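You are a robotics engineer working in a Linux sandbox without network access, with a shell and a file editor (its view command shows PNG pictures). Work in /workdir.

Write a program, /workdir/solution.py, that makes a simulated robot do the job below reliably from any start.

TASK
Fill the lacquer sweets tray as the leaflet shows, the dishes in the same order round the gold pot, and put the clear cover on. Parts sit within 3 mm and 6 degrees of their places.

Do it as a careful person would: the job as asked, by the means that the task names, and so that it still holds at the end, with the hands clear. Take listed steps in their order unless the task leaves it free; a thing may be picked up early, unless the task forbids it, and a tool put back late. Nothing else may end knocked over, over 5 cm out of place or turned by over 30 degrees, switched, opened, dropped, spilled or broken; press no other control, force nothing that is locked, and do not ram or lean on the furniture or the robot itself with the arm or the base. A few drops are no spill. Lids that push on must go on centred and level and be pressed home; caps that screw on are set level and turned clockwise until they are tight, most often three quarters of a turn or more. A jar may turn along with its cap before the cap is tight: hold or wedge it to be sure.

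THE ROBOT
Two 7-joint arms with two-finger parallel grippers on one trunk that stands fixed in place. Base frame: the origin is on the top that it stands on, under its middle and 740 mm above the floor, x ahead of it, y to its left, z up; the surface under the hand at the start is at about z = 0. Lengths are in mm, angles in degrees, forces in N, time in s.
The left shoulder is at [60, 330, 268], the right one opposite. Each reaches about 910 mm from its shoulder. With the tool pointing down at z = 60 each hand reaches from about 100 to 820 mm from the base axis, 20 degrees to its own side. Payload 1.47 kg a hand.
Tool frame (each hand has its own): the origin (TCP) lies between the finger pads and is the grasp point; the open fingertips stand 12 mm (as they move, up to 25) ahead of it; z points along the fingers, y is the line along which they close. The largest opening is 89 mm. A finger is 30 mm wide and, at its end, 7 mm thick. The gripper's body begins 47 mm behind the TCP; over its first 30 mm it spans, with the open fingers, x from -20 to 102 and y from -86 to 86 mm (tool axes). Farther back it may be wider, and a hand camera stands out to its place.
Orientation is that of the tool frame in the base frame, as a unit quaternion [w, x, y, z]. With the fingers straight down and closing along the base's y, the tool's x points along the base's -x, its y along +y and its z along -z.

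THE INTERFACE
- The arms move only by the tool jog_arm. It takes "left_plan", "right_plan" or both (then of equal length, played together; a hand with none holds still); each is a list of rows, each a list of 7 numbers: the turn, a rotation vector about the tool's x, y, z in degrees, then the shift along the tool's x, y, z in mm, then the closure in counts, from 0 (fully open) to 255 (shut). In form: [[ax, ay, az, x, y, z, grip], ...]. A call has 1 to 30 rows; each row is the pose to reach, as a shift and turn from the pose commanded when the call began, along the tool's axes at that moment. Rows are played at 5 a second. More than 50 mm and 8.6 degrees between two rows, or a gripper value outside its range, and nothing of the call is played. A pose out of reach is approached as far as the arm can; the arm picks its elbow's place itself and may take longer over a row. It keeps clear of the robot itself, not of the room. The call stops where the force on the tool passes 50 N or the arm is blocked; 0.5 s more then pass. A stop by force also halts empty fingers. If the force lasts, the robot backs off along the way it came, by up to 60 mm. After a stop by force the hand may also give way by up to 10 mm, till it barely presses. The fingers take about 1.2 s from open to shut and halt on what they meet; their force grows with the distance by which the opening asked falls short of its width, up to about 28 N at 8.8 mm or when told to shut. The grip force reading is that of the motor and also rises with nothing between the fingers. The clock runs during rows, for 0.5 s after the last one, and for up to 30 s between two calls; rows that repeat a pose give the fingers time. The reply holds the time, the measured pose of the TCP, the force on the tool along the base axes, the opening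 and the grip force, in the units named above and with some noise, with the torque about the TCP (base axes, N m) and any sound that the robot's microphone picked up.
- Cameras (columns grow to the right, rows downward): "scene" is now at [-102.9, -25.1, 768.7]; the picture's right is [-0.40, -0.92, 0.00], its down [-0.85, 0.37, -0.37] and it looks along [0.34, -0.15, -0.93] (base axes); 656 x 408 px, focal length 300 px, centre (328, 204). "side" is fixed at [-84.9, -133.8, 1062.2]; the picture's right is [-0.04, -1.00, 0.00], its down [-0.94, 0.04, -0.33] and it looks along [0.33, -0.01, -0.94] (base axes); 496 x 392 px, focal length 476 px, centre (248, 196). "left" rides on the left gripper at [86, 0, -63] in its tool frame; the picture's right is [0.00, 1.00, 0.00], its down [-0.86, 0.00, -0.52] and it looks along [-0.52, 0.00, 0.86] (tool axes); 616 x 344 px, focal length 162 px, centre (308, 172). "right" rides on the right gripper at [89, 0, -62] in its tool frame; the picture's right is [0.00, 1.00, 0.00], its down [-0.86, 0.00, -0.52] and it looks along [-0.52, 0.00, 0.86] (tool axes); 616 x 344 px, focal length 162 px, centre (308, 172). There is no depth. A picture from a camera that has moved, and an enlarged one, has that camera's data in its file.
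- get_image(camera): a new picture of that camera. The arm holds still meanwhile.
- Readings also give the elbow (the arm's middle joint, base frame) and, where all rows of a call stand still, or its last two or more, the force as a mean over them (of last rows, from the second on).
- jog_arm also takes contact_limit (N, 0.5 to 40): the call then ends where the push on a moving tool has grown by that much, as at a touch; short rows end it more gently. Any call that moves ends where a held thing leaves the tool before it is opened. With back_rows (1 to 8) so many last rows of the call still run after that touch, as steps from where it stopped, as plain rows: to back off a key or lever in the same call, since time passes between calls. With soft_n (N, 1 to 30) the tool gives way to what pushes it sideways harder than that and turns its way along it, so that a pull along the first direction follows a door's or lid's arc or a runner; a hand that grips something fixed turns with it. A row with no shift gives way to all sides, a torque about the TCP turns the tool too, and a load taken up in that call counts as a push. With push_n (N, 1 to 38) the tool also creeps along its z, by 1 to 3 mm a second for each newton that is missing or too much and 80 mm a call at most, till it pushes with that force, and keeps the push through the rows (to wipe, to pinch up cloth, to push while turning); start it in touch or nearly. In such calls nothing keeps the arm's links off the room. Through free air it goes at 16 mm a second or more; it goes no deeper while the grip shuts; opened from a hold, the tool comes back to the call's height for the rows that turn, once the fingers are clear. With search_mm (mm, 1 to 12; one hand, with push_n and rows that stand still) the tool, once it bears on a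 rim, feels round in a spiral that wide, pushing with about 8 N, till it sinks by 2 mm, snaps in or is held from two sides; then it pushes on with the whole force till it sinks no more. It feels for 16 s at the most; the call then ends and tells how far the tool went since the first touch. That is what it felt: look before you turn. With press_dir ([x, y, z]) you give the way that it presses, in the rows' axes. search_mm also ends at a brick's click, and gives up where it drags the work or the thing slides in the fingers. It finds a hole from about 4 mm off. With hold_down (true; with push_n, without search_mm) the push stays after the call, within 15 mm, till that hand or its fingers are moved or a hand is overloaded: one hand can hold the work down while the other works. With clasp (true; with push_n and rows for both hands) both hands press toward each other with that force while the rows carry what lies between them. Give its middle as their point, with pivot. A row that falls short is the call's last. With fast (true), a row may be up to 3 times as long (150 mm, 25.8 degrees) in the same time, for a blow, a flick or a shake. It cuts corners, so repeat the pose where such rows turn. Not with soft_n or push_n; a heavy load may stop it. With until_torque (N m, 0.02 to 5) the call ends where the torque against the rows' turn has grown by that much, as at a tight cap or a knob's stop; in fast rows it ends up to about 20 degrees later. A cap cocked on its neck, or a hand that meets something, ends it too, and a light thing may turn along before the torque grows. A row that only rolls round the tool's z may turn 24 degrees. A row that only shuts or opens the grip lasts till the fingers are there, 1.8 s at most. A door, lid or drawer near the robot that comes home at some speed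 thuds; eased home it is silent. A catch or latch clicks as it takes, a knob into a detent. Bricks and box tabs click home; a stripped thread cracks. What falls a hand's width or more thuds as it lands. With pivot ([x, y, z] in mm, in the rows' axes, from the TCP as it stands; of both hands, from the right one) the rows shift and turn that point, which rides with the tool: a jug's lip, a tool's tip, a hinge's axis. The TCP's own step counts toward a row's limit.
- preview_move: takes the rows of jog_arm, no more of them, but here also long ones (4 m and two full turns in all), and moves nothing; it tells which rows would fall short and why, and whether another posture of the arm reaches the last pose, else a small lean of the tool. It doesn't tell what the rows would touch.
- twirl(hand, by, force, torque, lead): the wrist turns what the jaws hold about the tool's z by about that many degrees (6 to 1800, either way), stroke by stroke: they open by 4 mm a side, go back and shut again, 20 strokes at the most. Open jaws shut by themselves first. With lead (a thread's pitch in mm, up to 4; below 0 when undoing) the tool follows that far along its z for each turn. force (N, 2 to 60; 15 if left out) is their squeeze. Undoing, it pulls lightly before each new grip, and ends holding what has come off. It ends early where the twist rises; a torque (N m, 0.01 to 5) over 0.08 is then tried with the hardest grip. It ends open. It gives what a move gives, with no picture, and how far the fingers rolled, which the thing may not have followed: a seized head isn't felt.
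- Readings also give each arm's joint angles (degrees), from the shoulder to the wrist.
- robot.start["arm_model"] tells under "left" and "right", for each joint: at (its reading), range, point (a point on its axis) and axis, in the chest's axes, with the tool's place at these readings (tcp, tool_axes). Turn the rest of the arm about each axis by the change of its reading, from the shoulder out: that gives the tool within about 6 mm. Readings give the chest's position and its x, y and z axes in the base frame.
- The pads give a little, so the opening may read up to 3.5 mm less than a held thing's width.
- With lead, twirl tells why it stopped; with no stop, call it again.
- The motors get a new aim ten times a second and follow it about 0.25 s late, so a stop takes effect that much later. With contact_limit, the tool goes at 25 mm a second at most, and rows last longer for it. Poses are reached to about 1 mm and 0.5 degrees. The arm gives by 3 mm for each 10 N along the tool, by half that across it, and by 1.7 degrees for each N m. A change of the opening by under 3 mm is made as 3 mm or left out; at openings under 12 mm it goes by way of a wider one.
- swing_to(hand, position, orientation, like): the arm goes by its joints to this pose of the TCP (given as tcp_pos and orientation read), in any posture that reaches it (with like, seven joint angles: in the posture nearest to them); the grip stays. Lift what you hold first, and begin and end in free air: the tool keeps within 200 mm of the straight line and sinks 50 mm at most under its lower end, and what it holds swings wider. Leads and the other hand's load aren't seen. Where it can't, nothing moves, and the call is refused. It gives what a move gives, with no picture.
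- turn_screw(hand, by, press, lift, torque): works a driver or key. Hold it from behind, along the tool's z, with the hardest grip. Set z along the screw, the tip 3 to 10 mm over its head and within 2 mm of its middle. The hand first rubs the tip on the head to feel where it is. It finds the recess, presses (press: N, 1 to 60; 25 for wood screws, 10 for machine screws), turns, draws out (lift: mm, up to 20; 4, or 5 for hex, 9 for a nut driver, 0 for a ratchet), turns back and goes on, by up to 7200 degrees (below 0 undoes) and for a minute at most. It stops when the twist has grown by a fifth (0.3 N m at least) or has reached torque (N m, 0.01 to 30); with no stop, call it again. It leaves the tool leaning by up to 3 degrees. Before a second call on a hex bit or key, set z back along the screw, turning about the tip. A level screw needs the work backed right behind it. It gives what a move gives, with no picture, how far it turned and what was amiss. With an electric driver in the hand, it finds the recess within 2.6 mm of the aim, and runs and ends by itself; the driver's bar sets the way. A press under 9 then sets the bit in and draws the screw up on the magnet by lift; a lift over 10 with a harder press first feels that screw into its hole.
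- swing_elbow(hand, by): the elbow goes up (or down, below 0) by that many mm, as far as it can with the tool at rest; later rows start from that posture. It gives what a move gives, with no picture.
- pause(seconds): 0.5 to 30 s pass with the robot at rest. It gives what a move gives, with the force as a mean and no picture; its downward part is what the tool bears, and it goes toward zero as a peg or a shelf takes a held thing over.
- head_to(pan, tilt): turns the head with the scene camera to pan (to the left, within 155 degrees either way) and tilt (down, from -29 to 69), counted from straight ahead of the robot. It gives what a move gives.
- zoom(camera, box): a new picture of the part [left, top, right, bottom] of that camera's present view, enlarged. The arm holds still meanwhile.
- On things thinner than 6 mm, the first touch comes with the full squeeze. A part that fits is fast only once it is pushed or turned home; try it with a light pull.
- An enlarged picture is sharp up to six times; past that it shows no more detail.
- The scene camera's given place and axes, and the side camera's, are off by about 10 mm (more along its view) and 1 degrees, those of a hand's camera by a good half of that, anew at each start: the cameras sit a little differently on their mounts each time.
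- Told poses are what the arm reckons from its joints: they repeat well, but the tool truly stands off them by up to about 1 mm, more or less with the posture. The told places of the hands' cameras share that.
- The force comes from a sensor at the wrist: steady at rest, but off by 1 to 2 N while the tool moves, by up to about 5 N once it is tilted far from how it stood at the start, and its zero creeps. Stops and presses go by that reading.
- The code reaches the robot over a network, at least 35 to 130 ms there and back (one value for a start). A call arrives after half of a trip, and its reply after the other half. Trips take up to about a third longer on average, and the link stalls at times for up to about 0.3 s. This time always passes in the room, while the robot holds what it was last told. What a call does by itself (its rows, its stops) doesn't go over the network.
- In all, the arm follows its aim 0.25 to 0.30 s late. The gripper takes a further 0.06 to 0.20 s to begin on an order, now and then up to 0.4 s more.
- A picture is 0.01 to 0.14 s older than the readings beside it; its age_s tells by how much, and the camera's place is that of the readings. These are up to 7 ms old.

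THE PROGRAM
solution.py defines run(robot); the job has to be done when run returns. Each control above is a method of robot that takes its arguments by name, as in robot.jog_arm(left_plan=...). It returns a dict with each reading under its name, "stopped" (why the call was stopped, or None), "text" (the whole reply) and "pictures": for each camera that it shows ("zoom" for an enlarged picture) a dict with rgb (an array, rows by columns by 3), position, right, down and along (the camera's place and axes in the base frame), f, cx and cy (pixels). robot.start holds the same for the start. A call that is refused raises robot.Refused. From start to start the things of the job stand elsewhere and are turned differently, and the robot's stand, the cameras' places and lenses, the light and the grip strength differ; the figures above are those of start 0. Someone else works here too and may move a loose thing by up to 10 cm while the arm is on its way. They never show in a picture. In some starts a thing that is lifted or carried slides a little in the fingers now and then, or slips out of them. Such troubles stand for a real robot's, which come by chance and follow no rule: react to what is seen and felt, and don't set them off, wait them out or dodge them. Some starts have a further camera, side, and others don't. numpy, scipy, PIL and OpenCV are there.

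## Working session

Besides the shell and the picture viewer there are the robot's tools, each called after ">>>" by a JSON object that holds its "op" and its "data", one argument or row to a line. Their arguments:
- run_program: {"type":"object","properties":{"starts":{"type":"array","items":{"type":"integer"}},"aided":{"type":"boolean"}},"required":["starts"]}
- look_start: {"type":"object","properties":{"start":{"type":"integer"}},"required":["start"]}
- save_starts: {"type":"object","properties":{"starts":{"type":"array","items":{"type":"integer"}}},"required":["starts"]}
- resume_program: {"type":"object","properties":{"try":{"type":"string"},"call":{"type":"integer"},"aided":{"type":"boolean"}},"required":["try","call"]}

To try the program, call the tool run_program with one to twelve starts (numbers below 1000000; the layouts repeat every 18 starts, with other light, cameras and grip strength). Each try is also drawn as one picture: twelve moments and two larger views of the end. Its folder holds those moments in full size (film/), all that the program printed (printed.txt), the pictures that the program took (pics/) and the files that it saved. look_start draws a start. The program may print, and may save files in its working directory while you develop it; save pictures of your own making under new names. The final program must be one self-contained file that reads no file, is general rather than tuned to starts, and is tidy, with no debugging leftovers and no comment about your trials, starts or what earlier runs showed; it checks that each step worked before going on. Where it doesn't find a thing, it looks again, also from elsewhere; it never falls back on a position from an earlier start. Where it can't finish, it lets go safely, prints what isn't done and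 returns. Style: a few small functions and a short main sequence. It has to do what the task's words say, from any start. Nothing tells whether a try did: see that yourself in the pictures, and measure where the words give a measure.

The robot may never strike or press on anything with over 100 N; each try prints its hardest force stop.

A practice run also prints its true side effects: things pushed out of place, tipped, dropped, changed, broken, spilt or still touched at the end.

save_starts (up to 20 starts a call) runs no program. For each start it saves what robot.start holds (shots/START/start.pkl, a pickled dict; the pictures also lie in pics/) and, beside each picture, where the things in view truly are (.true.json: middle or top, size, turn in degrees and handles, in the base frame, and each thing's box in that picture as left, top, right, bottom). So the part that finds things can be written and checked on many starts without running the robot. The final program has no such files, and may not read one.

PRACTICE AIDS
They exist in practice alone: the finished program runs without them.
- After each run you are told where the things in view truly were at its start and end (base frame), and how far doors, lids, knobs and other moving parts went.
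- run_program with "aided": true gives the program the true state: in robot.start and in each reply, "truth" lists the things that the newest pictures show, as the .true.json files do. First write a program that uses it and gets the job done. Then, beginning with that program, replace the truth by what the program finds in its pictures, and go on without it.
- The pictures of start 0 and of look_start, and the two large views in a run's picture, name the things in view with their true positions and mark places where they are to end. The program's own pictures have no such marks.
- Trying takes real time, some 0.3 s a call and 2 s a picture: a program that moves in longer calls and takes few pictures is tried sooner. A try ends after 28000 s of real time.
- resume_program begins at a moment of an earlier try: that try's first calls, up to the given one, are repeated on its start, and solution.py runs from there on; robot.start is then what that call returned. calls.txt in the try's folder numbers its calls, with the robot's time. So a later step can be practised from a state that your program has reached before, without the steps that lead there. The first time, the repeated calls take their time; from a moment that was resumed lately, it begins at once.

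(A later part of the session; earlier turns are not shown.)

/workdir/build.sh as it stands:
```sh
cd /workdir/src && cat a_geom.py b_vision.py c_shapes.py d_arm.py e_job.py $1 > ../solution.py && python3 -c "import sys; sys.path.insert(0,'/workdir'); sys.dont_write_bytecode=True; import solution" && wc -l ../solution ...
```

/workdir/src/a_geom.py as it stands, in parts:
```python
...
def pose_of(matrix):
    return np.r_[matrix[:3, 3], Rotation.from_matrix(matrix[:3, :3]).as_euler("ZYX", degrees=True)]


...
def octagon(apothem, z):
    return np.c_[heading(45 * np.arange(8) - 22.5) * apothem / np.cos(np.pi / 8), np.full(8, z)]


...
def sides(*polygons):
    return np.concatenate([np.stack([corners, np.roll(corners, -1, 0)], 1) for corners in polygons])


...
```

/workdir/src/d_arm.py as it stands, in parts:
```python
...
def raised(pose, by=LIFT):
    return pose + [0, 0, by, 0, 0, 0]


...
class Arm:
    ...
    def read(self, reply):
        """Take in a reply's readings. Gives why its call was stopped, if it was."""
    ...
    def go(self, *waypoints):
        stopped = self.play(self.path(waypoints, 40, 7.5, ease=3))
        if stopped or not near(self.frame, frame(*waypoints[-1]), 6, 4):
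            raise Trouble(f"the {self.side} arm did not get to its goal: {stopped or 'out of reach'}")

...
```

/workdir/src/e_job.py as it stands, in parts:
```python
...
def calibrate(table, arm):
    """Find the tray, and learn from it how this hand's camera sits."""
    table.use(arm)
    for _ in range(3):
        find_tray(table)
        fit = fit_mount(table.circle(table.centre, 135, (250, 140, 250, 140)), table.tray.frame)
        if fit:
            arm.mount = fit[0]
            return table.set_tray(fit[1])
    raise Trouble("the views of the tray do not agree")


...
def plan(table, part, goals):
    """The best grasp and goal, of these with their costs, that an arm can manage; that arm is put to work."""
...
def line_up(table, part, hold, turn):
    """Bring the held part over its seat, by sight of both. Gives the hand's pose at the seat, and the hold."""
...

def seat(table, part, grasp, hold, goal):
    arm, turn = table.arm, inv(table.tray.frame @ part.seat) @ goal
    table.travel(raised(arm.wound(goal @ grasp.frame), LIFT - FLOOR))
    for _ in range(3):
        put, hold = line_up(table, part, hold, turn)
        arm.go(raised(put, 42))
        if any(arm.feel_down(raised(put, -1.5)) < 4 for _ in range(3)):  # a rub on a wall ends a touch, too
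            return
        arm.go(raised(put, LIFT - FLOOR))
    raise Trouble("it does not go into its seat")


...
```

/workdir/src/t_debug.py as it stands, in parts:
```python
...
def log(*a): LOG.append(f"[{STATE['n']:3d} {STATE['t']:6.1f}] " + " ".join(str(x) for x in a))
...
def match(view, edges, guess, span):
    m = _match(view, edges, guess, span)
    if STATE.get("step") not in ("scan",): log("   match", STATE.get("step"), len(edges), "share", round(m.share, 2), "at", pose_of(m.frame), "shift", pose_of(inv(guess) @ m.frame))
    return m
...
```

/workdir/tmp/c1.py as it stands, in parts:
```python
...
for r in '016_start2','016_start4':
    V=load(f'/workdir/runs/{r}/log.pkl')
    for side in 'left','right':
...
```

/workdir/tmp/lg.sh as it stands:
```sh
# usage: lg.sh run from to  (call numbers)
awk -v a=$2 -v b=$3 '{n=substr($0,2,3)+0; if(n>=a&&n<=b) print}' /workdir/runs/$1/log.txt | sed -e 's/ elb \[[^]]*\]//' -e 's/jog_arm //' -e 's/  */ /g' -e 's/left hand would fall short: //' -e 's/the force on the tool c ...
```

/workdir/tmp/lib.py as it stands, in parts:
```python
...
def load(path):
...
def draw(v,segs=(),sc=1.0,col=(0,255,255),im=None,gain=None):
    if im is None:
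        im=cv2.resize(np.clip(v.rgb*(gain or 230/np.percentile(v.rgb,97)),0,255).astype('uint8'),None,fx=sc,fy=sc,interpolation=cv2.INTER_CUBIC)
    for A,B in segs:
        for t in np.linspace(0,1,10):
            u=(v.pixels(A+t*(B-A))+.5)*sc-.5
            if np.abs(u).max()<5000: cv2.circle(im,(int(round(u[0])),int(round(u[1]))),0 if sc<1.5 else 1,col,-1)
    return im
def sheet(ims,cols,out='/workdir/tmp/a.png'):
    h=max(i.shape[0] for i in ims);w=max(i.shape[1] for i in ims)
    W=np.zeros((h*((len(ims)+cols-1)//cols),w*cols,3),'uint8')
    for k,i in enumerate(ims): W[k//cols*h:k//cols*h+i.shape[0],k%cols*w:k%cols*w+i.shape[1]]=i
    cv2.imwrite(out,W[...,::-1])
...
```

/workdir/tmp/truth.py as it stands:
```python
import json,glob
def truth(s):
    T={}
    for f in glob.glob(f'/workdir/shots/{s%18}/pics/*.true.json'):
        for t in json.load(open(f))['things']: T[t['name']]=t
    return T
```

```bash
cd /workdir; F='grep -E TROUBLE|plan.[lr]|stopped|hunt|LOCATED|hold|match.(approach|in_seat|see_tray)'; C(){ sed -e 's/ elb \[[^]]*\]//' -e 's/  */ /g' -e 's/J \[[^]]*\]//' -e 's/: the force on the tool.*//' | cut -c1-150; }; sed -n '/plan purple/,/plan yellow/p' runs/018_start13/log.txt | $F | C | head -48; echo; sed -n '/plan cover/,$p' runs/018_start12/log.txt | $F | C | head -22
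```

```text
[145 309.9] plan right 4 tilts 0 0 from [393.9 207.2 -0. 80.2 -0. 0. ] to [ 223.7 -133.5 6. 120.3 -0. -0. ]
[147 314.5] match approach 40 share 0.95 at [390. 208.1 -0. 78.8 -0. 0. ] shift [ 0.2 4. -0. -1.4 -0. 0. ]
[151 321.8] hold [ 0.7 -1.3 46.6 -90.4 -0.6 0.1]
[154 329.2] hold [ 0.9 -1. 46.8 -90.4 -0.9 0.9]
[154 329.2] match see_tray 102 share 0.76 at [ 258.7 -195.8 0. -60.5 0. 0. ] shift [-0.5 -1.2 -0. -0.8 0. -0. ]
[156 330.3] hold [ 0.7 -1.5 46.6 -90.3 -0.5 0.3]
[156 330.3] match see_tray 97 share 0.77 at [ 258.5 -195.6 0. -60.5 0. 0. ] shift [-0.3 -0.1 -0. -0.1 0. 0. ]
[158 334.4] jog_arm right 15 tcp [223.9, -132.4, 66.5] w 54.0 F [0.0, -0.2, -0.5]  stopped in row 12 (right hand)
[159 335.6] jog_arm right 6 tcp [224.2, -132.2, 65.8] w 54.0 F [0.5, -0.8, -0.6]  stopped in row 3 (right hand)
[160 336.7] jog_arm right 5 tcp [224.2, -132.2, 66.0] w 54.0 F [-0.2, 0.1, -1.0]  stopped in row 2 (right hand)
[162 338.2] hold [ 0.7 -0.8 46.6 -90.4 -0.5 0.7]
[162 338.2] match see_tray 103 share 0.76 at [ 257.8 -196.6 0. -60.1 0. 0. ] shift [ 0.5 -1.2 -0. 0.4 0. -0. ]
[164 339.4] hold [ 1.2 -0.9 46.2 -89.9 -0.2 -0.6]
[164 339.4] match see_tray 96 share 0.8 at [ 258.2 -195.3 0. -60.5 0. 0. ] shift [-0.9 1. -0. -0.4 0. -0. ]
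[166 343.7] jog_arm right 15 tcp [223.3, -132.1, 64.3] w 54.0 F [0.3, -0.3, -0.8]  stopped in row 12 (right hand)
[167 344.8] jog_arm right 5 tcp [223.4, -131.8, 64.4] w 54.0 F [0.3, -1.0, -0.2]  stopped in row 2 (right hand)
[168 346.0] jog_arm right 5 tcp [224.0, -131.6, 63.9] w 54.0 F [-0.2, 0.6, -0.5]  stopped in row 3 (right hand)
[170 347.5] hold [ 0.6 -1. 46.5 -90.2 -0.6 0.7]
[170 347.5] match see_tray 104 share 0.76 at [ 258.2 -195.1 0. -60.4 0. 0. ] shift [-0.2 0.1 -0. 0.1 0. -0. ]
[172 348.6] hold [ 0.6 -0.9 46.4 -90.2 -0.3 0.3]
[172 348.6] match see_tray 96 share 0.79 at [ 258.1 -194.6 0. -60.4 0. 0. ] shift [-0.5 0.1 -0. -0. 0. 0. ]
[174 352.7] jog_arm right 15 tcp [223.2, -131.2, 67.0] w 54.0 F [0.2, -0.2, -0.4]  stopped in row 12 (right hand)
[175 353.8] jog_arm right 6 tcp [223.2, -131.3, 67.2] w 54.0 F [-0.2, 0.5, -1.2]  stopped in row 2 (right hand)
[176 355.0] jog_arm right 6 tcp [223.4, -131.8, 65.7] w 54.0 F [0.1, 0.1, -0.5]  stopped in row 3 (right hand)
[177 356.5] TROUBLE in seat it does not go into its seat
[180 369.9] jog_arm right 29 tcp [389.8, 209.5, 46.0] w 54.0 F [-0.2, -0.2, 0.6]  stopped in row 29 (right hand)
[182 373.9] TROUBLE in move it does not go into its seat
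[190 394.4] match see_tray 0 share 0 at [ 258.1 -194.6 0. -60.4 0. 0. ] shift [ 0. 0. 0. 0. 0. -0.]
[190 394.4] hunt [389.6 207.6 36.1 78.2 0.1 179.9] tilt 180 score 0.7 open [-0.44, -0.48, -0.45, -0.37]
[190 394.4] LOCATED purple dish [389.6 207.8 0. 78.4 0. 0. ] tilt 0
[193 404.2] plan right 0 tilts 0 0 from [389.6 207.8 0. 78.4 0. 0. ] to [ 222.5 -132. 6. 119.6 -0. -0. ]
[195 410.4] match approach 40 share 0.98 at [390. 209.1 -0. 78.5 0. -0. ] shift [ 1.4 -0. -0. 0.1 0. -0. ]
[199 419.0] hold [-1.1 0.5 44.5 90.7 -0.9 -0.5]
[202 426.5] hold [-1.2 0.7 45.1 90.5 -0.9 -0.6]
[202 426.5] match see_tray 168 share 0.82 at [ 258.9 -195.2 0. -60.3 0. 0. ] shift [ 1. 0.4 -0. 0.1 0. 0. ]
[204 427.7] hold [-1.5 1.1 44.5 90.8 -1.2 -0.5]
[204 427.7] match see_tray 163 share 0.87 at [ 258.6 -195.1 0. -60.2 0. 0. ] shift [-0.2 -0.2 0. 0.1 -0. 0. ]
[206 432.9] jog_arm right 15 tcp [222.9, -134.3, 50.5] w 54.0 F [-0.1, 0.5, 0.1]  stopped in row 15 (right hand)
[209 436.7] match see_tray 183 share 0.86 at [ 258.7 -195.3 -0. -60.1 0. 0. ] shift [ 0.1 -0. -0. 0.1 0. 0. ]
[210 436.7] match in_seat 32 share 0.97 at [ 224. -133.5 5.3 119.4 1.7 -1.5] shift [-1.2 -0.8 -0.7 -0.5 1.7 -1.5]

[245 467.6] plan right 8 tilts 0 0 from [ 333.3 -467.9 -0. 1.9 0. 0. ] to [ 355.6 -198.6 16. 166.1 0. 0. ]
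[247 473.1] match approach 72 share 0.96 at [ 333.5 -467.8 0. 1.8 0. 0. ] shift [ 0.2 0.1 0. -0.1 -0. -0. ]
[251 479.6] hold [-0. 0.3 78.3 89.9 0.1 0. ]
[252 481.3] jog_arm right 5 tcp [333.6, -468.0, 164.1] w 14.0 F [0.0, 0.4, 0.3]  stopped in row 5 (right hand): the held thing left the tool; the comm
[252 481.3] TROUBLE in pick the right arm did not get to its goal: stopped in row 5 (right hand): the held thing left the tool; the commanded pose is 
[254 484.8] TROUBLE in move the right arm did not get to its goal: stopped in row 5 (right hand): the held thing left the tool; the commanded pose is 
[263 507.5] match see_tray 183 share 0.91 at [ 355.5 -197.7 -0. -148.5 0. 0. ] shift [-0.4 -0.8 -0. 0.5 0. -0. ]
[263 507.5] hunt [ 347. -467.1 1. -88.9 0.4 -0.2] tilt 0 score 0.84 open [0.11, 0.22, 0.2, 0.15]
[263 507.5] LOCATED cover [ 347.8 -467.4 0. -87.5 0. 0. ] tilt 0
[266 518.0] plan right 16 tilts 0 0 from [ 347.8 -467.4 0. -87.5 0. 0. ] to [ 355.5 -197.7 16. 76.5 0. -0. ]
[268 523.8] match approach 72 share 0.96 at [ 347.7 -467.3 -0. -87.5 0. 0. ] shift [-0.1 -0.1 -0. 0. 0. 0. ]
[272 530.4] hold [ -0.2 -0.1 78.7 -179.8 -0. 0.2]
[276 540.5] hold [ -0.3 -0. 82.7 179.9 -0.1 0.1]
[276 540.5] match see_tray 256 share 0.96 at [ 355.8 -198. -0. -148.5 0. 0. ] shift [-0.1 0.4 -0. -0. -0. -0. ]
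[278 541.6] hold [ -0.2 -0.2 82.2 179.9 -0.1 0.1]
[278 541.6] match see_tray 230 share 0.95 at [ 355.9 -198.1 -0. -148.4 -0. 0. ] shift [-0. 0.1 -0. 0. -0. -0. ]
[280 546.8] jog_arm right 15 tcp [356.2, -198.2, 99.1] w 24.1 F [-0.1, 0.7, -1.6]  stopped in row 15 (right hand)
[283 550.2] match see_tray 283 share 0.94 at [ 355.8 -198.2 -0. -148.5 -0. 0. ] shift [ 0.1 0. -0. -0. -0. -0. ]
[284 550.2] match in_seat 24 share 1.0 at [ 356.2 -197.3 16.1 -148.3 0.1 -0.5] shift [-0.8 -0.5 0.1 0.1 0.1 -0.5]
```

```bash
cd /workdir && python3 - <<'E'
p='src/e_job.py'; s=open(p).read()
s=s.replace('''    for _ in range(3):
        put, hold = line_up(table, part, hold, turn)
        arm.go(raised(put, 42))
''','''    for nudge in (0, 0), (1.2, 0), (-1.2, 0), (0, 1.2), (0, -1.2):
        put, hold = line_up(table, part, hold, turn)
        put[:2] += nudge
        arm.go(raised(put, 42))
''')
s=s.replace('''def seat(table, part, grasp, hold, goal):
''','''def seat(table, part, grasp, hold, goal):
    """Lower the held part into its seat; if it meets a rib, lift it and try a little to one side."""
''')
open(p,'w').write(s)
E
sh build.sh t_debug.py
```

```text
1135 ../solution.py
```

>>> {"op": "run_program", "data": {
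  "starts": [15,16,17,0,1,3]
}}

```text
start 15: the program ran to its end; ended at 615 s after 288 calls; force stops 0; side effects: none; picture: runs/019_start15/film.png
truly, at the start (base frame, mm): lacquer sweets tray middle [326.0, -176.0, 13.0], turned 74.0 degrees; red date dish middle [143.0, 44.0, 18.0], turned 7.0 degrees; white melon seed dish middle [167.0, 160.0, 18.0], turned 96.0 degrees; green pumpkin seed dish middle [267.0, 296.0, 18.0], turned -90.0 degrees; orange kumquat dish middle [258.0, 26.0, 18.0], turned 15.0 degrees; blue lotus seed dish middle [442.0, 77.0, 18.0], turned 5.0 degrees; pink peanut dish middle [361.0, 49.0, 18.0], turned 169.0 degrees; yellow walnut dish middle [302.0, 172.0, 18.0], turned -104.0 degrees; purple raisin dish middle [420.0, 237.0, 18.0], turned 24.0 degrees; gold candy pot middle [584.0, 190.0, 28.0], turned -37.0 degrees; clear cover middle [347.0, -525.0, 37.0], turned -161.0 degrees; leaflet middle [597.0, -145.0, 133.0], turned -88.0 degrees; battery candle middle [380.0, 385.0, 37.0], turned 90.0 degrees; brass thumb nut middle [260.0, 405.0, 9.0], turned 90.0 degrees
truly, at the end (base frame, mm): lacquer sweets tray middle [326.0, -176.0, 13.0], turned 74.0 degrees; red date dish middle [61.0, 69.0, 18.0], turned -1.0 degrees; white melon seed dish middle [347.0, -108.0, 24.0], turned 74.0 degrees; green pumpkin seed dish middle [292.0, -114.0, 24.0], turned 118.0 degrees; orange kumquat dish middle [257.0, -156.0, 24.0], turned 163.0 degrees; blue lotus seed dish middle [442.0, 77.0, 18.0], turned 5.0 degrees; pink peanut dish middle [361.0, 49.0, 18.0], turned 169.0 degrees; yellow walnut dish middle [302.0, 172.0, 18.0], turned -104.0 degrees; purple raisin dish middle [420.0, 237.0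, 18.0], turned 24.0 degrees; gold candy pot middle [584.0, 190.0, 28.0], turned -37.0 degrees; clear cover middle [347.0, -525.0, 37.0], turned -161.0 degrees; brass thumb nut middle [260.0, 600.0, 9.0], turned 90.0 degrees; brass thumb nut middle [260.0, 535.0, 9.0], turned 90.0 degrees; lantern base middle [330.0, 750.0, 76.0], turned -90.0 degrees; lantern roof middle [405.0, 530.0, 30.0], turned -95.0 degrees; brass thumb nut middle [260.0, 470.0, 9.0], turned 90.0 degrees
The red dish: it is not between the fingers. Looking for it again.
The red dish: it is not where it was. Looking for it again.
The red dish: it has slid in the fingers. Looking for it again.
The red dish: it has slid in the fingers. Looking for it again.
The red dish: it is not where it was. Looking for it again.
The red dish: it has slid in the fingers. Looking for it again.
The red dish: it has slid in the fingers. Looking for it again.
The red dish: it has slid in the fingers. Looking for it again.
The red dish: it is not where it was. Looking for it again.
The red dish: it is not where it was. Looking for it again.
Not in place: red dish, purple dish, yellow dish, pink dish, blue dish, pot, cover (the red dish does not get into the tray)
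sim 615.0 calls 288 cpu 41 relays 0

start 16: the program ran to its end; ended at 716 s after 360 calls; force stops 0; side effects: none; picture: runs/019_start16/film.png
truly, at the start (base frame, mm): lacquer sweets tray middle [346.0, -292.0, 13.0], turned -85.0 degrees; red date dish middle [328.0, 114.0, 18.0], turned -151.0 degrees; white melon seed dish middle [150.0, 51.0, 18.0], turned -151.0 degrees; green pumpkin seed dish middle [424.0, 9.0, 18.0], turned 178.0 degrees; orange kumquat dish middle [230.0, -96.0, 18.0], turned -4.0 degrees; blue lotus seed dish middle [354.0, -113.0, 18.0], turned 70.0 degrees; pink peanut dish middle [601.0, 146.0, 18.0], turned -151.0 degrees; yellow walnut dish middle [236.0, 47.0, 18.0], turned 178.0 degrees; purple raisin dish middle [337.0, -6.0, 18.0], turned 22.0 degrees; gold candy pot middle [465.0, 131.0, 28.0], turned -81.0 degrees; clear cover middle [249.0, -595.0, 37.0], turned -66.0 degrees; leaflet middle [604.0, -219.0, 133.0], turned -87.0 degrees; battery candle middle [380.0, 235.0, 37.0], turned 90.0 degrees; brass thumb nut middle [260.0, 255.0, 9.0], turned 90.0 degrees
truly, at the end (base frame, mm): lacquer sweets tray middle [347.0, -292.0, 13.0], turned -85.0 degrees; red date dish middle [301.0, -348.0, 24.0], turned -129.0 degrees; white melon seed dish middle [354.0, -365.0, 24.0], turned -85.0 degrees; green pumpkin seed dish middle [402.0, -339.0, 24.0], turned -40.0 degrees; orange kumquat dish middle [419.0, -285.0, 24.0], turned 5.0 degrees; blue lotus seed dish middle [393.0, -237.0, 24.0], turned 50.0 degrees; pink peanut dish middle [340.0, -221.0, 24.0], turned 96.0 degrees; yellow walnut dish middle [291.0, -247.0, 24.0], turned 141.0 degrees; purple raisin dish middle [275.0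, -299.0, 24.0], turned -175.0 degrees; gold candy pot middle [348.0, -293.0, 34.0], turned -175.0 degrees; clear cover middle [348.0, -292.0, 53.0], turned 141.0 degrees; lantern base middle [330.0, 600.0, 76.0], turned -90.0 degrees; brass thumb nut middle [260.0, 450.0, 9.0], turned 90.0 degrees; leaflet middle [614.0, 580.0, 133.0], turned -90.0 degrees; brass thumb nut middle [260.0, 385.0, 9.0], turned 90.0 degrees; lantern roof middle [405.0, 380.0, 30.0], turned -95.0 degrees
The green dish: it is not between the fingers. Looking for it again.
The red dish: the right arm did not get to its goal: stopped in row 5 (right hand): the held thing left the tool; the commanded pose is now the measured one. Looking for it again.
The yellow dish: the right arm did not get to its goal: stopped in row 10 (right hand): the held thing left the tool; the commanded pose is now the measured one. Looking for it again.
The pot: the right arm did not get to its goal: stopped in row 5 (right hand): the held thing left the tool; the commanded pose is now the measured one. Looking for it again.
The cover: the right arm did not get to its goal: stopped in row 5 (right hand): the held thing left the tool; the commanded pose is now the measured one. Looking for it again.
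sim 716.0 calls 360 cpu 32 relays 0

start 17: the program ran to its end; ended at 900 s after 423 calls; force stops 0; side effects: none; picture: runs/019_start17/film.png
truly, at the start (base frame, mm): lacquer sweets tray middle [277.0, 70.0, 13.0], turned -84.0 degrees; red date dish middle [239.0, 493.0, 18.0], turned -69.0 degrees; white melon seed dish middle [278.0, 340.0, 18.0], turned 87.0 degrees; green pumpkin seed dish middle [374.0, 398.0, 18.0], turned 179.0 degrees; orange kumquat dish middle [204.0, 250.0, 18.0], turned 11.0 degrees; blue lotus seed dish middle [471.0, 381.0, 18.0], turned 48.0 degrees; pink peanut dish middle [320.0, 251.0, 18.0], turned -174.0 degrees; yellow walnut dish middle [90.0, 440.0, 18.0], turned 151.0 degrees; purple raisin dish middle [-7.0, 192.0, 18.0], turned 26.0 degrees; gold candy pot middle [473.0, 555.0, 28.0], turned -9.0 degrees; clear cover middle [240.0, -189.0, 37.0], turned 178.0 degrees; leaflet middle [526.0, 82.0, 133.0], turned -94.0 degrees; battery candle middle [330.0, 585.0, 37.0], turned 90.0 degrees; brass thumb nut middle [210.0, 605.0, 9.0], turned 90.0 degrees; lantern roof middle [355.0, 730.0, 30.0], turned -95.0 degrees; brass thumb nut middle [210.0, 670.0, 9.0], turned 90.0 degrees
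truly, at the end (base frame, mm): lacquer sweets tray middle [277.0, 69.0, 13.0], turned -84.0 degrees; red date dish middle [285.0, -3.0, 24.0], turned -84.0 degrees; white melon seed dish middle [333.0, 23.0, 24.0], turned -39.0 degrees; green pumpkin seed dish middle [349.0, 75.0, 24.0], turned 6.0 degrees; orange kumquat dish middle [323.0, 124.0, 24.0], turned 51.0 degrees; blue lotus seed dish middle [329.0, 294.0, 18.0], turned -60.0 degrees; pink peanut dish middle [222.0, 115.0, 24.0], turned 141.0 degrees; yellow walnut dish middle [206.0, 62.0, 24.0], turned -174.0 degrees; purple raisin dish middle [231.0, 14.0, 24.0], turned -130.0 degrees; gold candy pot middle [478.0, 560.0, 28.0], turned -13.0 degrees; clear cover middle [240.0, -189.0, 37.0], turned 178.0 degrees; battery candle middle [330.0, 585.0, 37.0], turned 90.0 degrees; brass thumb nut middle [210.0, 605.0, 9.0], turned 90.0 degrees; lantern roof middle [355.0, 730.0, 30.0], turned -95.0 degrees; brass thumb nut middle [210.0, 670.0, 9.0], turned 90.0 degrees; brass thumb nut middle [210.0, 735.0, 9.0], turned 90.0 degrees
The green dish: it is not between the fingers. Looking for it again.
The white dish: the left arm did not get to its goal: stopped in row 5 (left hand): the held thing left the tool; the commanded pose is now the measured one. Looking for it again.
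The blue dish: the left arm did not get to its goal: stopped in row 17 (left hand): the held thing left the tool; the commanded pose is now the measured one. Looking for it again.
The blue dish: the left arm did not get to its goal: stopped in row 5 (left hand): the held thing left the tool; the commanded pose is now the measured one. Looking for it again.
The blue dish: the left arm did not get to its goal: stopped in row 17 (left hand): the held thing left the tool; the commanded pose is now the measured one. Looking for it again.
The blue dish: the left arm did not get to its goal: out of reach. Looking for it again.
Not in place: blue dish, pot, cover (the left arm did not get to its goal: out of reach)
sim 900.5 calls 423 cpu 49 relays 5

start 0: the program ran to its end; ended at 245 s after 104 calls; force stops 0; side effects: none; picture: runs/019_start0/film.png
truly, at the start (base frame, mm): lacquer sweets tray middle [324.0, -183.0, 13.0], turned -81.0 degrees; red date dish middle [366.0, 199.0, 18.0], turned -172.0 degrees; white melon seed dish middle [279.0, 201.0, 18.0], turned 4.0 degrees; green pumpkin seed dish middle [485.0, 116.0, 18.0], turned -169.0 degrees; orange kumquat dish middle [31.0, 200.0, 18.0], turned -103.0 degrees; blue lotus seed dish middle [452.0, 9.0, 18.0], turned 11.0 degrees; pink peanut dish middle [305.0, -4.0, 18.0], turned 179.0 degrees; yellow walnut dish middle [147.0, 19.0, 18.0], turned 130.0 degrees; purple raisin dish middle [272.0, 92.0, 18.0], turned -72.0 degrees; gold candy pot middle [473.0, 232.0, 28.0], turned -4.0 degrees; clear cover middle [253.0, -481.0, 37.0], turned 17.0 degrees; leaflet middle [608.0, -153.0, 133.0], turned -90.0 degrees; battery candle middle [380.0, 335.0, 37.0], turned 90.0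 degrees; brass thumb nut middle [260.0, 355.0, 9.0], turned 90.0 degrees
truly, at the end (base frame, mm): lacquer sweets tray middle [324.0, -183.0, 13.0], turned -81.0 degrees; red date dish middle [366.0, 199.0, 18.0], turned -172.0 degrees; white melon seed dish middle [279.0, 201.0, 18.0], turned 4.0 degrees; green pumpkin seed dish middle [485.0, 116.0, 18.0], turned -169.0 degrees; orange kumquat dish middle [-10.0, 123.0, 18.0], turned -102.0 degrees; blue lotus seed dish middle [452.0, 9.0, 18.0], turned 11.0 degrees; pink peanut dish middle [305.0, -4.0, 18.0], turned 179.0 degrees; yellow walnut dish middle [147.0, 19.0, 18.0], turned 130.0 degrees; purple raisin dish middle [272.0, 92.0, 18.0], turned -72.0 degrees; gold candy pot middle [473.0, 232.0, 28.0], turned -4.0 degrees; clear cover middle [253.0, -481.0, 37.0], turned 17.0 degrees; lantern base middle [330.0, 700.0, 76.0], turned -90.0 degrees; brass thumb nut middle [260.0, 550.0, 9.0], turned 90.0 degrees; brass thumb nut middle [260.0, 485.0, 9.0], turned 90.0 degrees; lantern roof middle [405.0, 480.0, 30.0], turned -95.0 degrees; leaflet middle [613.0, 680.0, 133.0], turned -90.0 degrees
The orange dish: it is not between the fingers. Looking for it again.
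Not in place: orange dish, green dish, white dish, red dish, purple dish, yellow dish, pink dish, blue dish, pot, cover (not to be seen: orange dish)
sim 245.3 calls 104 cpu 17 relays 0

start 1: the program ran to its end; ended at 510 s after 263 calls; force stops 0; side effects: none; picture: runs/019_start1/film.png
truly, at the start (base frame, mm): lacquer sweets tray middle [294.0, -275.0, 13.0], turned -84.0 degrees; red date dish middle [333.0, 132.0, 18.0], turned 178.0 degrees; white melon seed dish middle [166.0, 212.0, 18.0], turned -97.0 degrees; green pumpkin seed dish middle [443.0, 22.0, 18.0], turned 160.0 degrees; orange kumquat dish middle [145.0, 110.0, 18.0], turned -128.0 degrees; blue lotus seed dish middle [459.0, -80.0, 18.0], turned -5.0 degrees; pink peanut dish middle [296.0, -93.0, 18.0], turned 170.0 degrees; yellow walnut dish middle [243.0, 95.0, 18.0], turned 12.0 degrees; purple raisin dish middle [337.0, 5.0, 18.0], turned 2.0 degrees; gold candy pot middle [551.0, 50.0, 28.0], turned -12.0 degrees; clear cover middle [359.0, -559.0, 37.0], turned 94.0 degrees; leaflet middle [607.0, -253.0, 133.0], turned -88.0 degrees; battery candle middle [380.0, 235.0, 37.0], turned 90.0 degrees
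truly, at the end (base frame, mm): lacquer sweets tray middle [293.0, -275.0, 13.0], turned -84.0 degrees; red date dish middle [349.0, -321.0, 24.0], turned -39.0 degrees; white melon seed dish middle [365.0, -267.0, 24.0], turned 7.0 degrees; green pumpkin seed dish middle [339.0, -219.0, 24.0], turned 51.0 degrees; orange kumquat dish middle [284.0, -204.0, 24.0], turned 96.0 degrees; blue lotus seed dish middle [237.0, -231.0, 24.0], turned 141.0 degrees; pink peanut dish middle [222.0, -283.0, 24.0], turned -174.0 degrees; yellow walnut dish middle [249.0, -332.0, 24.0], turned -129.0 degrees; purple raisin dish middle [302.0, -347.0, 24.0], turned -84.0 degrees; gold candy pot middle [294.0, -276.0, 34.0], turned 7.0 degrees; clear cover middle [294.0, -276.0, 53.0], turned 141.0 degrees; lantern base middle [330.0, 600.0, 76.0], turned -90.0 degrees; brass thumb nut middle [260.0, 450.0, 9.0], turned 90.0 degrees; leaflet middle [613.0, 580.0, 133.0], turned -90.0 degrees; pine parts board middle [355.0, 865.0, 15.0], turned -90.0 degrees; brass thumb nut middle [260.0, 385.0, 9.0], turned 90.0 degrees
sim 510.2 calls 263 cpu 12 relays 0

start 3: the program ran to its end; ended at 517 s after 265 calls; force stops 0; side effects: none; picture: runs/019_start3/film.png
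truly, at the start (base frame, mm): lacquer sweets tray middle [253.0, -127.0, 13.0], turned -79.0 degrees; red date dish middle [258.0, 165.0, 18.0], turned -6.0 degrees; white melon seed dish middle [441.0, 363.0, 18.0], turned -130.0 degrees; green pumpkin seed dish middle [402.0, 205.0, 18.0], turned -89.0 degrees; orange kumquat dish middle [373.0, 99.0, 18.0], turned 97.0 degrees; blue lotus seed dish middle [265.0, 351.0, 18.0], turned 177.0 degrees; pink peanut dish middle [263.0, 259.0, 18.0], turned 99.0 degrees; yellow walnut dish middle [72.0, 218.0, 18.0], turned -145.0 degrees; purple raisin dish middle [97.0, 111.0, 18.0], turned -1.0 degrees; gold candy pot middle [517.0, 212.0, 28.0], turned -27.0 degrees; clear cover middle [273.0, -440.0, 37.0], turned -113.0 degrees; leaflet middle [547.0, -125.0, 133.0], turned -94.0 degrees; battery candle middle [330.0, 385.0, 37.0], turned 90.0 degrees; lantern roof middle [355.0, 530.0, 30.0], turned -95.0 degrees; brass thumb nut middle [210.0, 405.0, 9.0], turned 90.0 degrees; brass thumb nut middle [210.0, 470.0, 9.0], turned 90.0 degrees
truly, at the end (base frame, mm): lacquer sweets tray middle [253.0, -127.0, 13.0], turned -79.0 degrees; red date dish middle [266.0, -198.0, 24.0], turned -79.0 degrees; white melon seed dish middle [313.0, -167.0, 24.0], turned -34.0 degrees; green pumpkin seed dish middle [324.0, -114.0, 24.0], turned 10.0 degrees; orange kumquat dish middle [293.0, -67.0, 24.0], turned 56.0 degrees; blue lotus seed dish middle [240.0, -56.0, 24.0], turned 101.0 degrees; pink peanut dish middle [194.0, -86.0, 24.0], turned 146.0 degrees; yellow walnut dish middle [183.0, -141.0, 24.0], turned -169.0 degrees; purple raisin dish middle [212.0, -186.0, 24.0], turned -124.0 degrees; gold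 candy pot middle [253.0, -127.0, 34.0], turned 55.0 degrees; clear cover middle [253.0, -127.0, 53.0], turned -34.0 degrees; lantern roof middle [355.0, 530.0, 30.0], turned -95.0 degrees; lantern base middle [280.0, 750.0, 76.0], turned -90.0 degrees; leaflet middle [563.0, 730.0, 133.0], turned -90.0 degrees; brass thumb nut middle [210.0, 470.0, 9.0], turned 90.0 degrees; battery candle middle [330.0, 385.0, 37.0], turned 90.0 degrees
sim 516.9 calls 265 cpu 12 relays 0
```

```bash
cd /workdir && cat > tmp/ev.sh <<'E'
# usage: ev.sh run 'from pattern' lines
sed -n "/$2/,\$p" /workdir/runs/$1/log.txt | grep -E "${4:-TROUBLE|plan.[lr]|stopped|hunt|LOCATED|match.(approach|in_seat|in_hand)|out of reach|found}" | grep -v "TROUBLE in move" | sed -e 's/ elb \[[^]]*\]//' -e 's/  */ /g' -e 's/J \[[^]]*\]//' -e 's/: the force on the tool.*//' -e 's/; the commanded.*//' -e 's/array//g' | cut -c1-${5:-170} | head -$3
E
sh tmp/ev.sh 019_start15 'plan red' 28; echo; sh tmp/ev.sh 019_start0 'plan orange' 22; grep -n "look" runs/019_start15/log.txt | sed -n '30,42p' | tr '\n' ' '; grep look runs/019_start0/log.txt | tail -14| tr '\n' ' '
```

```text
[111 215.8] >> plan red dish
[114 220.1] plan left 4 tilts 0 0 from [142.5 45.6 -0. 6.3 -0. -0. ] to [ 388.7 -142.9 6. 28. 0. -0. ]
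[116 223.7] match approach 40 share 1.0 at [143. 44.5 -0. 6. -0. 0. ] shift [ 0.3 -1.2 -0. -0.2 -0. 0. ]
[119 230.8] TROUBLE in pick it is not between the fingers
[129 252.5] hunt [64.6 71.3 1.3 0.8 -2. 1.3] tilt 2 score 0.55 open [-0.08, 0.4, 0.35, 0.36]
[129 252.5] LOCATED red dish [63.4 71.5 0. 0.7 0. 0. ] tilt 0
[129 252.5] >> plan red dish
[131 262.1] swing_elbow left 0 tcp [280.0, 71.1, 199.9] w 88.8 F [0.4, 0.1, -0.3]  left hand out of reach, approached as far as the arm can: row 1
[132 262.1] plan left 5 tilts 12 12 from [63.4 71.5 0. 0.7 0. 0. ] to [ 387.2 -144.8 6. 27.8 0. -0. ]
[134 267.0] match approach 40 share 0.6 at [63.6 68.7 -0. 1.4 -0. -0. ] shift [ 0.2 -2.8 -0. 0.7 -0. -0. ]
[134 267.0] TROUBLE in approach it is not where it was
[142 286.2] hunt [63.9 70.6 0.9 2.2 -1.9 0.1] tilt 2 score 0.56 open [-0.08, 0.4, 0.33, 0.35]
[142 286.2] LOCATED red dish [64.3 70.9 0. 1.6 0. 0. ] tilt 0
[142 286.2] >> plan red dish
[144 296.0] swing_elbow left 0 tcp [280.2, 70.7, 199.8] w 88.8 F [0.3, 0.1, -0.4]  left hand out of reach, approached as far as the arm can: row 1
[146 296.0] plan left 4 tilts 0 0 from [64.3 70.9 0. 1.6 0. 0. ] to [ 386.8 -144.9 6. 28.1 0. 0. ]
[148 300.6] match approach 40 share 0.72 at [63.7 69. -0. 1.5 -0. -0. ] shift [-0.6 -2. -0. -0.1 -0. -0. ]
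[152 307.7] match in_hand 40 share 0.05 at [ 64.1 65.7 48.9 -88.9 -3.4 0.6] shift [ 3.2 0.7 3.2 -0.3 -3.1 0.2]
[152 307.7] TROUBLE in in_hand it has slid in the fingers
[152 307.7] TROUBLE in pick it has slid in the fingers
[162 330.3] hunt [63.2 70.8 0.9 0.7 -1.8 -0. ] tilt 2 score 0.56 open [-0.08, 0.4, 0.34, 0.36]
[162 330.3] LOCATED red dish [63.5 71. 0. 1. 0. 0. ] tilt 0
[162 330.3] >> plan red dish
[164 339.5] swing_elbow left 0 tcp [280.0, 70.7, 199.8] w 88.8 F [0.5, 0.0, -0.2]  left hand out of reach, approached as far as the arm can: row 1
[167 339.5] plan left 4 tilts 0 0 from [63.5 71. 0. 1. 0. 0. ] to [ 386.8 -144.8 6. 28. 0. 0. ]
[169 344.5] match approach 40 share 0.7 at [63.3 69. -0. 0.9 -0. -0. ] shift [-0.2 -2. -0. -0. -0. -0. ]
[173 351.1] match in_hand 40 share 0.05 at [ 64.9 62.3 53.5 -87. -8.6 0.6] shift [ 6. 1.5 7.6 2. -8.4 0.7]
[173 351.1] TROUBLE in in_hand it has slid in the fingers

[ 48 115.2] swing_elbow right 0 tcp [319.5, -583.2, 330.8] w 88.7 F [-0.2, 0.5, 0.0]  right hand out of reach, approached as far as the arm can: row 1
[ 50 120.7] swing_elbow left 0 tcp [279.6, 201.2, 199.8] w 88.7 F [-0.2, -0.1, -0.3]  left hand out of reach, approached as far as the arm can: row 1
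[ 51 120.7] plan left 25 tilts 12 12 from [ 32.8 201. -0. -102.3 -0. 0. ] to [ 312. -112.2 6. 99.2 0. 0. ]
[ 53 127.3] match approach 41 share 0.98 at [ 30.8 200.8 -0. -102.9 -0. 0. ] shift [ 0.6 -1.9 -0. -0.6 -0. -0. ]
[ 56 135.1] TROUBLE in pick it is not between the fingers
[ 66 156.2] hunt [ -9.7 125. 0.9 -102.8 0.6 0.9] tilt 1 score 0.53 open [-0.07, 0.31, 0.29, 0.31]
[ 66 156.2] LOCATED orange dish
[ 68 164.9] swing_elbow left 0 tcp [300.1, 146.2, 329.6] w 88.7 F [0.3, 0.2, -0.6]  left hand out of reach, approached as far as the arm can: row 1
[ 69 164.9] found [('red dish', ([ 365.5, 198.7, -172.5])), ('pink dish', ([304.6, -3.9, 178.9])), ('yellow dish', ([146.1, 19.4, 130.1])), ('white dish', ([278.6, 201.1,
[ 71 169.7] swing_elbow left 0 tcp [520.2, 147.5, 330.7] w 88.7 F [0.1, 0.3, 0.1]  left hand out of reach, approached as far as the arm can: row 1
[ 72 169.7] found [('red dish', ([ 365.6, 199.2, -172.7])), ('blue dish', ([451.5, 9.6, 10.4])), ('purple dish', ([272. , 93.1, -72.2])), ('white dish', ([278.8, 201.7, 4
[ 74 178.3] swing_elbow left 0 tcp [320.2, 619.2, 330.5] w 88.7 F [0.5, 0.6, 0.0]  left hand out of reach, approached as far as the arm can: row 1
[ 76 181.5] swing_elbow right 0 tcp [329.9, -482.9, 329.7] w 88.7 F [-0.2, 0.2, -0.1]  right hand out of reach, approached as far as the arm can: row 1
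[ 77 181.5] found [('cover', ([ 252.7, -480.9, 16.8]))]
[ 79 185.6] swing_elbow right 0 tcp [319.6, -583.8, 330.6] w 88.7 F [-0.1, 0.3, -0.3]  right hand out of reach, approached as far as the arm can: row 1
[ 81 190.2] swing_elbow left 0 tcp [280.1, 337.0, 330.3] w 88.7 F [-0.3, 0.4, -0.6]  left hand out of reach, approached as far as the arm can: row 1
[ 82 190.2] found [('red dish', ([ 365. , 198.6, -172.5])), ('white dish', ([278.1, 201.1, 3.9])), ('purple dish', ([271.5, 92.8, -72.2]))]
[ 84 197.4] swing_elbow left 0 tcp [600.2, 236.0, 330.6] w 88.7 F [0.0, 0.2, -0.5]  left hand out of reach, approached as far as the arm can: row 1
[ 85 197.4] found [('red dish', ([ 365.7, 199.3, -172.7])), ('green dish', ([ 484.8, 116. , -169.5])), ('white dish', ([282.8, 200.5, 3.6])), ('pot', ([473.5, 232.9, 40.4
[ 88 207.1] swing_elbow left 0 tcp [320.1, 619.1, 330.8] w 88.7 F [-0.2, 0.5, -0.2]  left hand out of reach, approached as far as the arm can: row 1
[ 90 211.8] swing_elbow right 0 tcp [480.0, -512.8, 330.6] w 88.7 F [-0.2, 0.6, -0.2]  right hand out of reach, approached as far as the arm can: row 1
[ 91 211.8] found [('cover', ([ 253. , -481. , 16.5]))]
208:[103  207.2] look 29 213:[105  208.1] look 30 221:[110  215.8] look 31 223:[111  215.8] look 32 233:[116  223.7] look 33 246:[123  240.0] look 34 248:[125  244.2] look 35 250:[127  248.4] look 36 252:[129  252.5] look 37 276:[134  267.0] look 38 282:[136  273.5] look 39 284:[138  277.7] look 40 286:[140  282.0] look 41 [ 46  110.9] look 13 [ 53  127.3] look 14 [ 60  143.3] look 15 [ 62  147.7] look 16 [ 64  152.0] look 17 [ 66  156.2] look 18 [ 69  164.9] look 19 [ 72  169.7] look 20 [ 77  181.5] look 21 [ 82  190.2] look 22 [ 85  197.4] look 23 [ 91  211.8] look 24 [ 96  225.4] look 25 [101  238.7] look 26 
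```

```bash
cd /workdir/tmp && python3 - <<'E'
from lib import *
ims=[]
for r,ks in ('019_start15',(34,35,38,43,44)),('019_start0',(15,16,19,22)):
    V=load(f'/workdir/runs/{r}/log.pkl')
    for k in ks:
        v=V[k]; im=draw(v,sc=500/616); cv2.putText(im,f'{r[-2:]} {k} {v.tag}',(5,20),0,.6,(255,255,0),1); ims.append(im); print(r,k,v.tag,pose_of(v.hand).round(),np.median(v.rgb,(0,1)))
sheet(ims,3)
E
```

```text
019_start15 34 find_again [320.  74. 199. 173.  -0.  -0.] [103. 107. 102.]
019_start15 35 find_again [256.  26. 200. -98.   0.   0.] [87. 90. 90.]
019_start15 38 approach [ 63.  68. 133. -89.  12.  -0.] [ 95. 103. 106.]
019_start15 43 approach [ 64.  72. 131. -89.   0.   0.] [100. 111. 115.]
019_start15 44 pick [ 63.  69.  46. -89.  -0.   0.] [0. 0. 0.]
019_start0 15 find_again [ 306.  243.  201. -165.    0.   -0.] [97. 95. 90.]
019_start0 16 find_again [264. 175. 200. -76.  -0.  -0.] [99. 90. 90.]
019_start0 19 search [300. 146. 330.   0.   0.   0.] [105. 102.  95.]
019_start0 22 search [280. 337. 330.   0.   0.  -0.] [106. 106. 107.]
```

View /workdir/tmp/a.png

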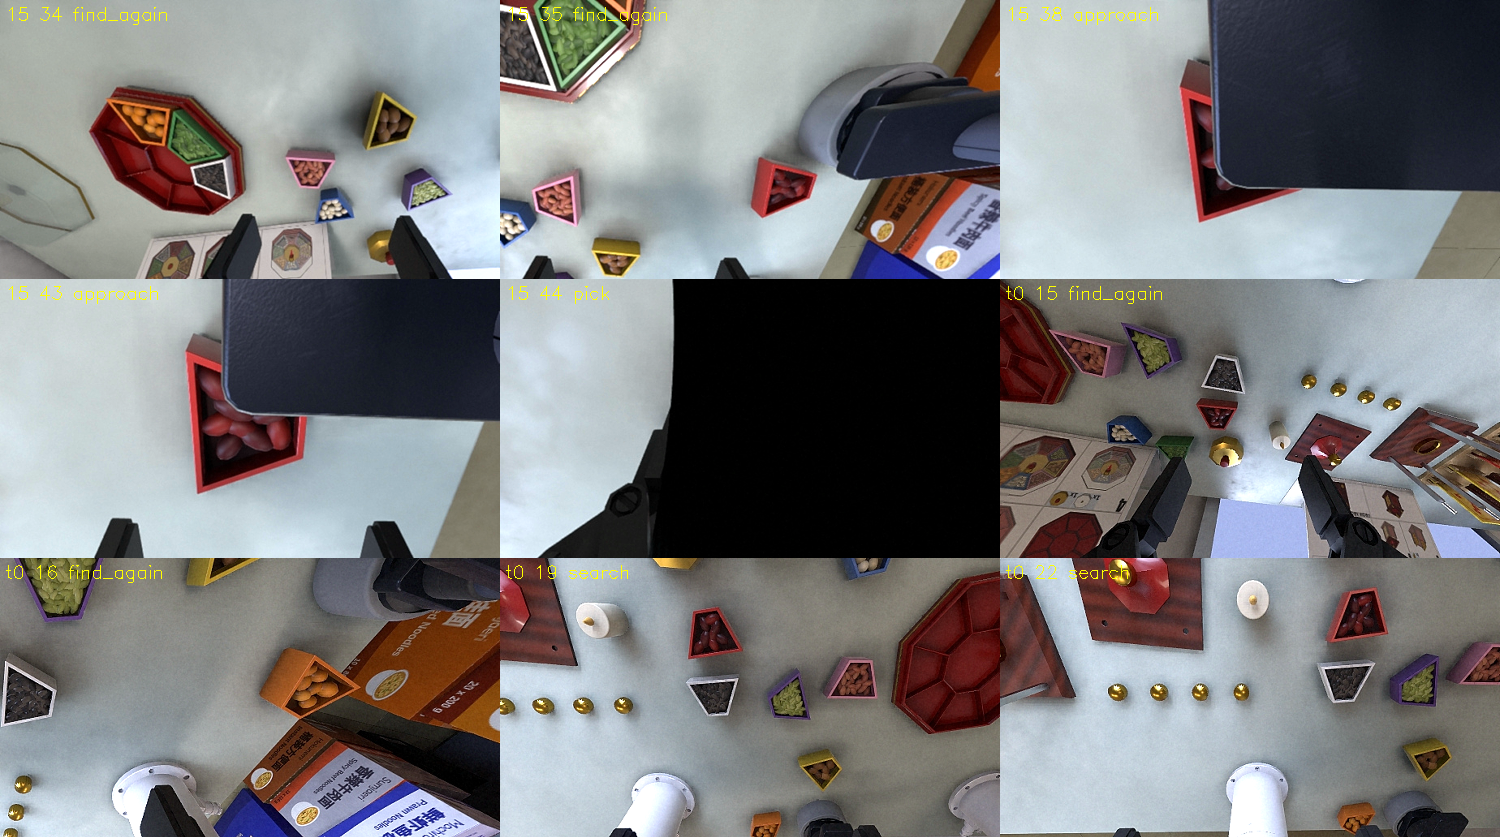

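```bash
cd /workdir && sh tmp/lg.sh 019_start15 147 154 150 | grep left; cd tmp && python3 - <<'E'
from lib import *
ims=[]
for r,ks in ('019_start15',(35,36,37)),('019_start0',(16,17,18)):
    V=load(f'/workdir/runs/{r}/log.pkl')
    for k in ks:
        v=V[k]; im=draw(v,sc=1.0); 
        for z,c in (0,(255,0,0)),(50,(255,255,0)),(100,(0,255,0)),(150,(0,255,255)),(200,(255,0,255)):
            im=draw(v,sides(octagon(50,z)),im=im,col=c)
        im=draw(v,[np.array([[0,0,z],[0,0,z+50.]]) for z in range(0,250,50)],im=im,col=(255,255,255))
        ims.append(im); print(v.eye)
sheet(ims,2)
E
```

```text
[147 300.6] left 18 tcp [63.9, 71.5, 130.7] w 65.9 F [0.5, -0.3, -0.1] J [88, -36, 1, 166, 0, 51, 0] 
[149 302.1] left 4 tcp [63.9, 68.8, 90.6] w 65.9 F [0.5, 0.0, -0.2] J [88, -28, 1, 169, 1, 40, -1] 
[150 305.9] left 16 tcp [63.5, 68.9, 45.6] w 65.9 F [0.6, 0.0, -0.4] J [88, -18, 2, 171, 1, 27, 0] 
[151 307.7] left 3 tcp [63.4, 68.9, 45.6] w 53.6 F [0.5, -0.3, -0.2] J [88, -18, 2, 171, 1, 26, 1] 
[153 309.4] left 3 tcp [63.4, 69.0, 45.6] w 65.9 F [0.5, -0.2, -0.3] J [88, -18, 2, 171, 1, 26, 1] 
[154 311.4] left 7 tcp [63.1, 68.6, 131.0] w 65.9 F [0.5, 0.0, -0.4] J [89, -36, 1, 166, 0, 50, 1] 
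[245.61 -61.81 266.4 ]
[327.69   4.13 267.29]
[313.89 150.43 266.49]
[282.28  89.21 256.94]
[340.58 176.11 256.83]
[277.39 311.87 257.72]
```

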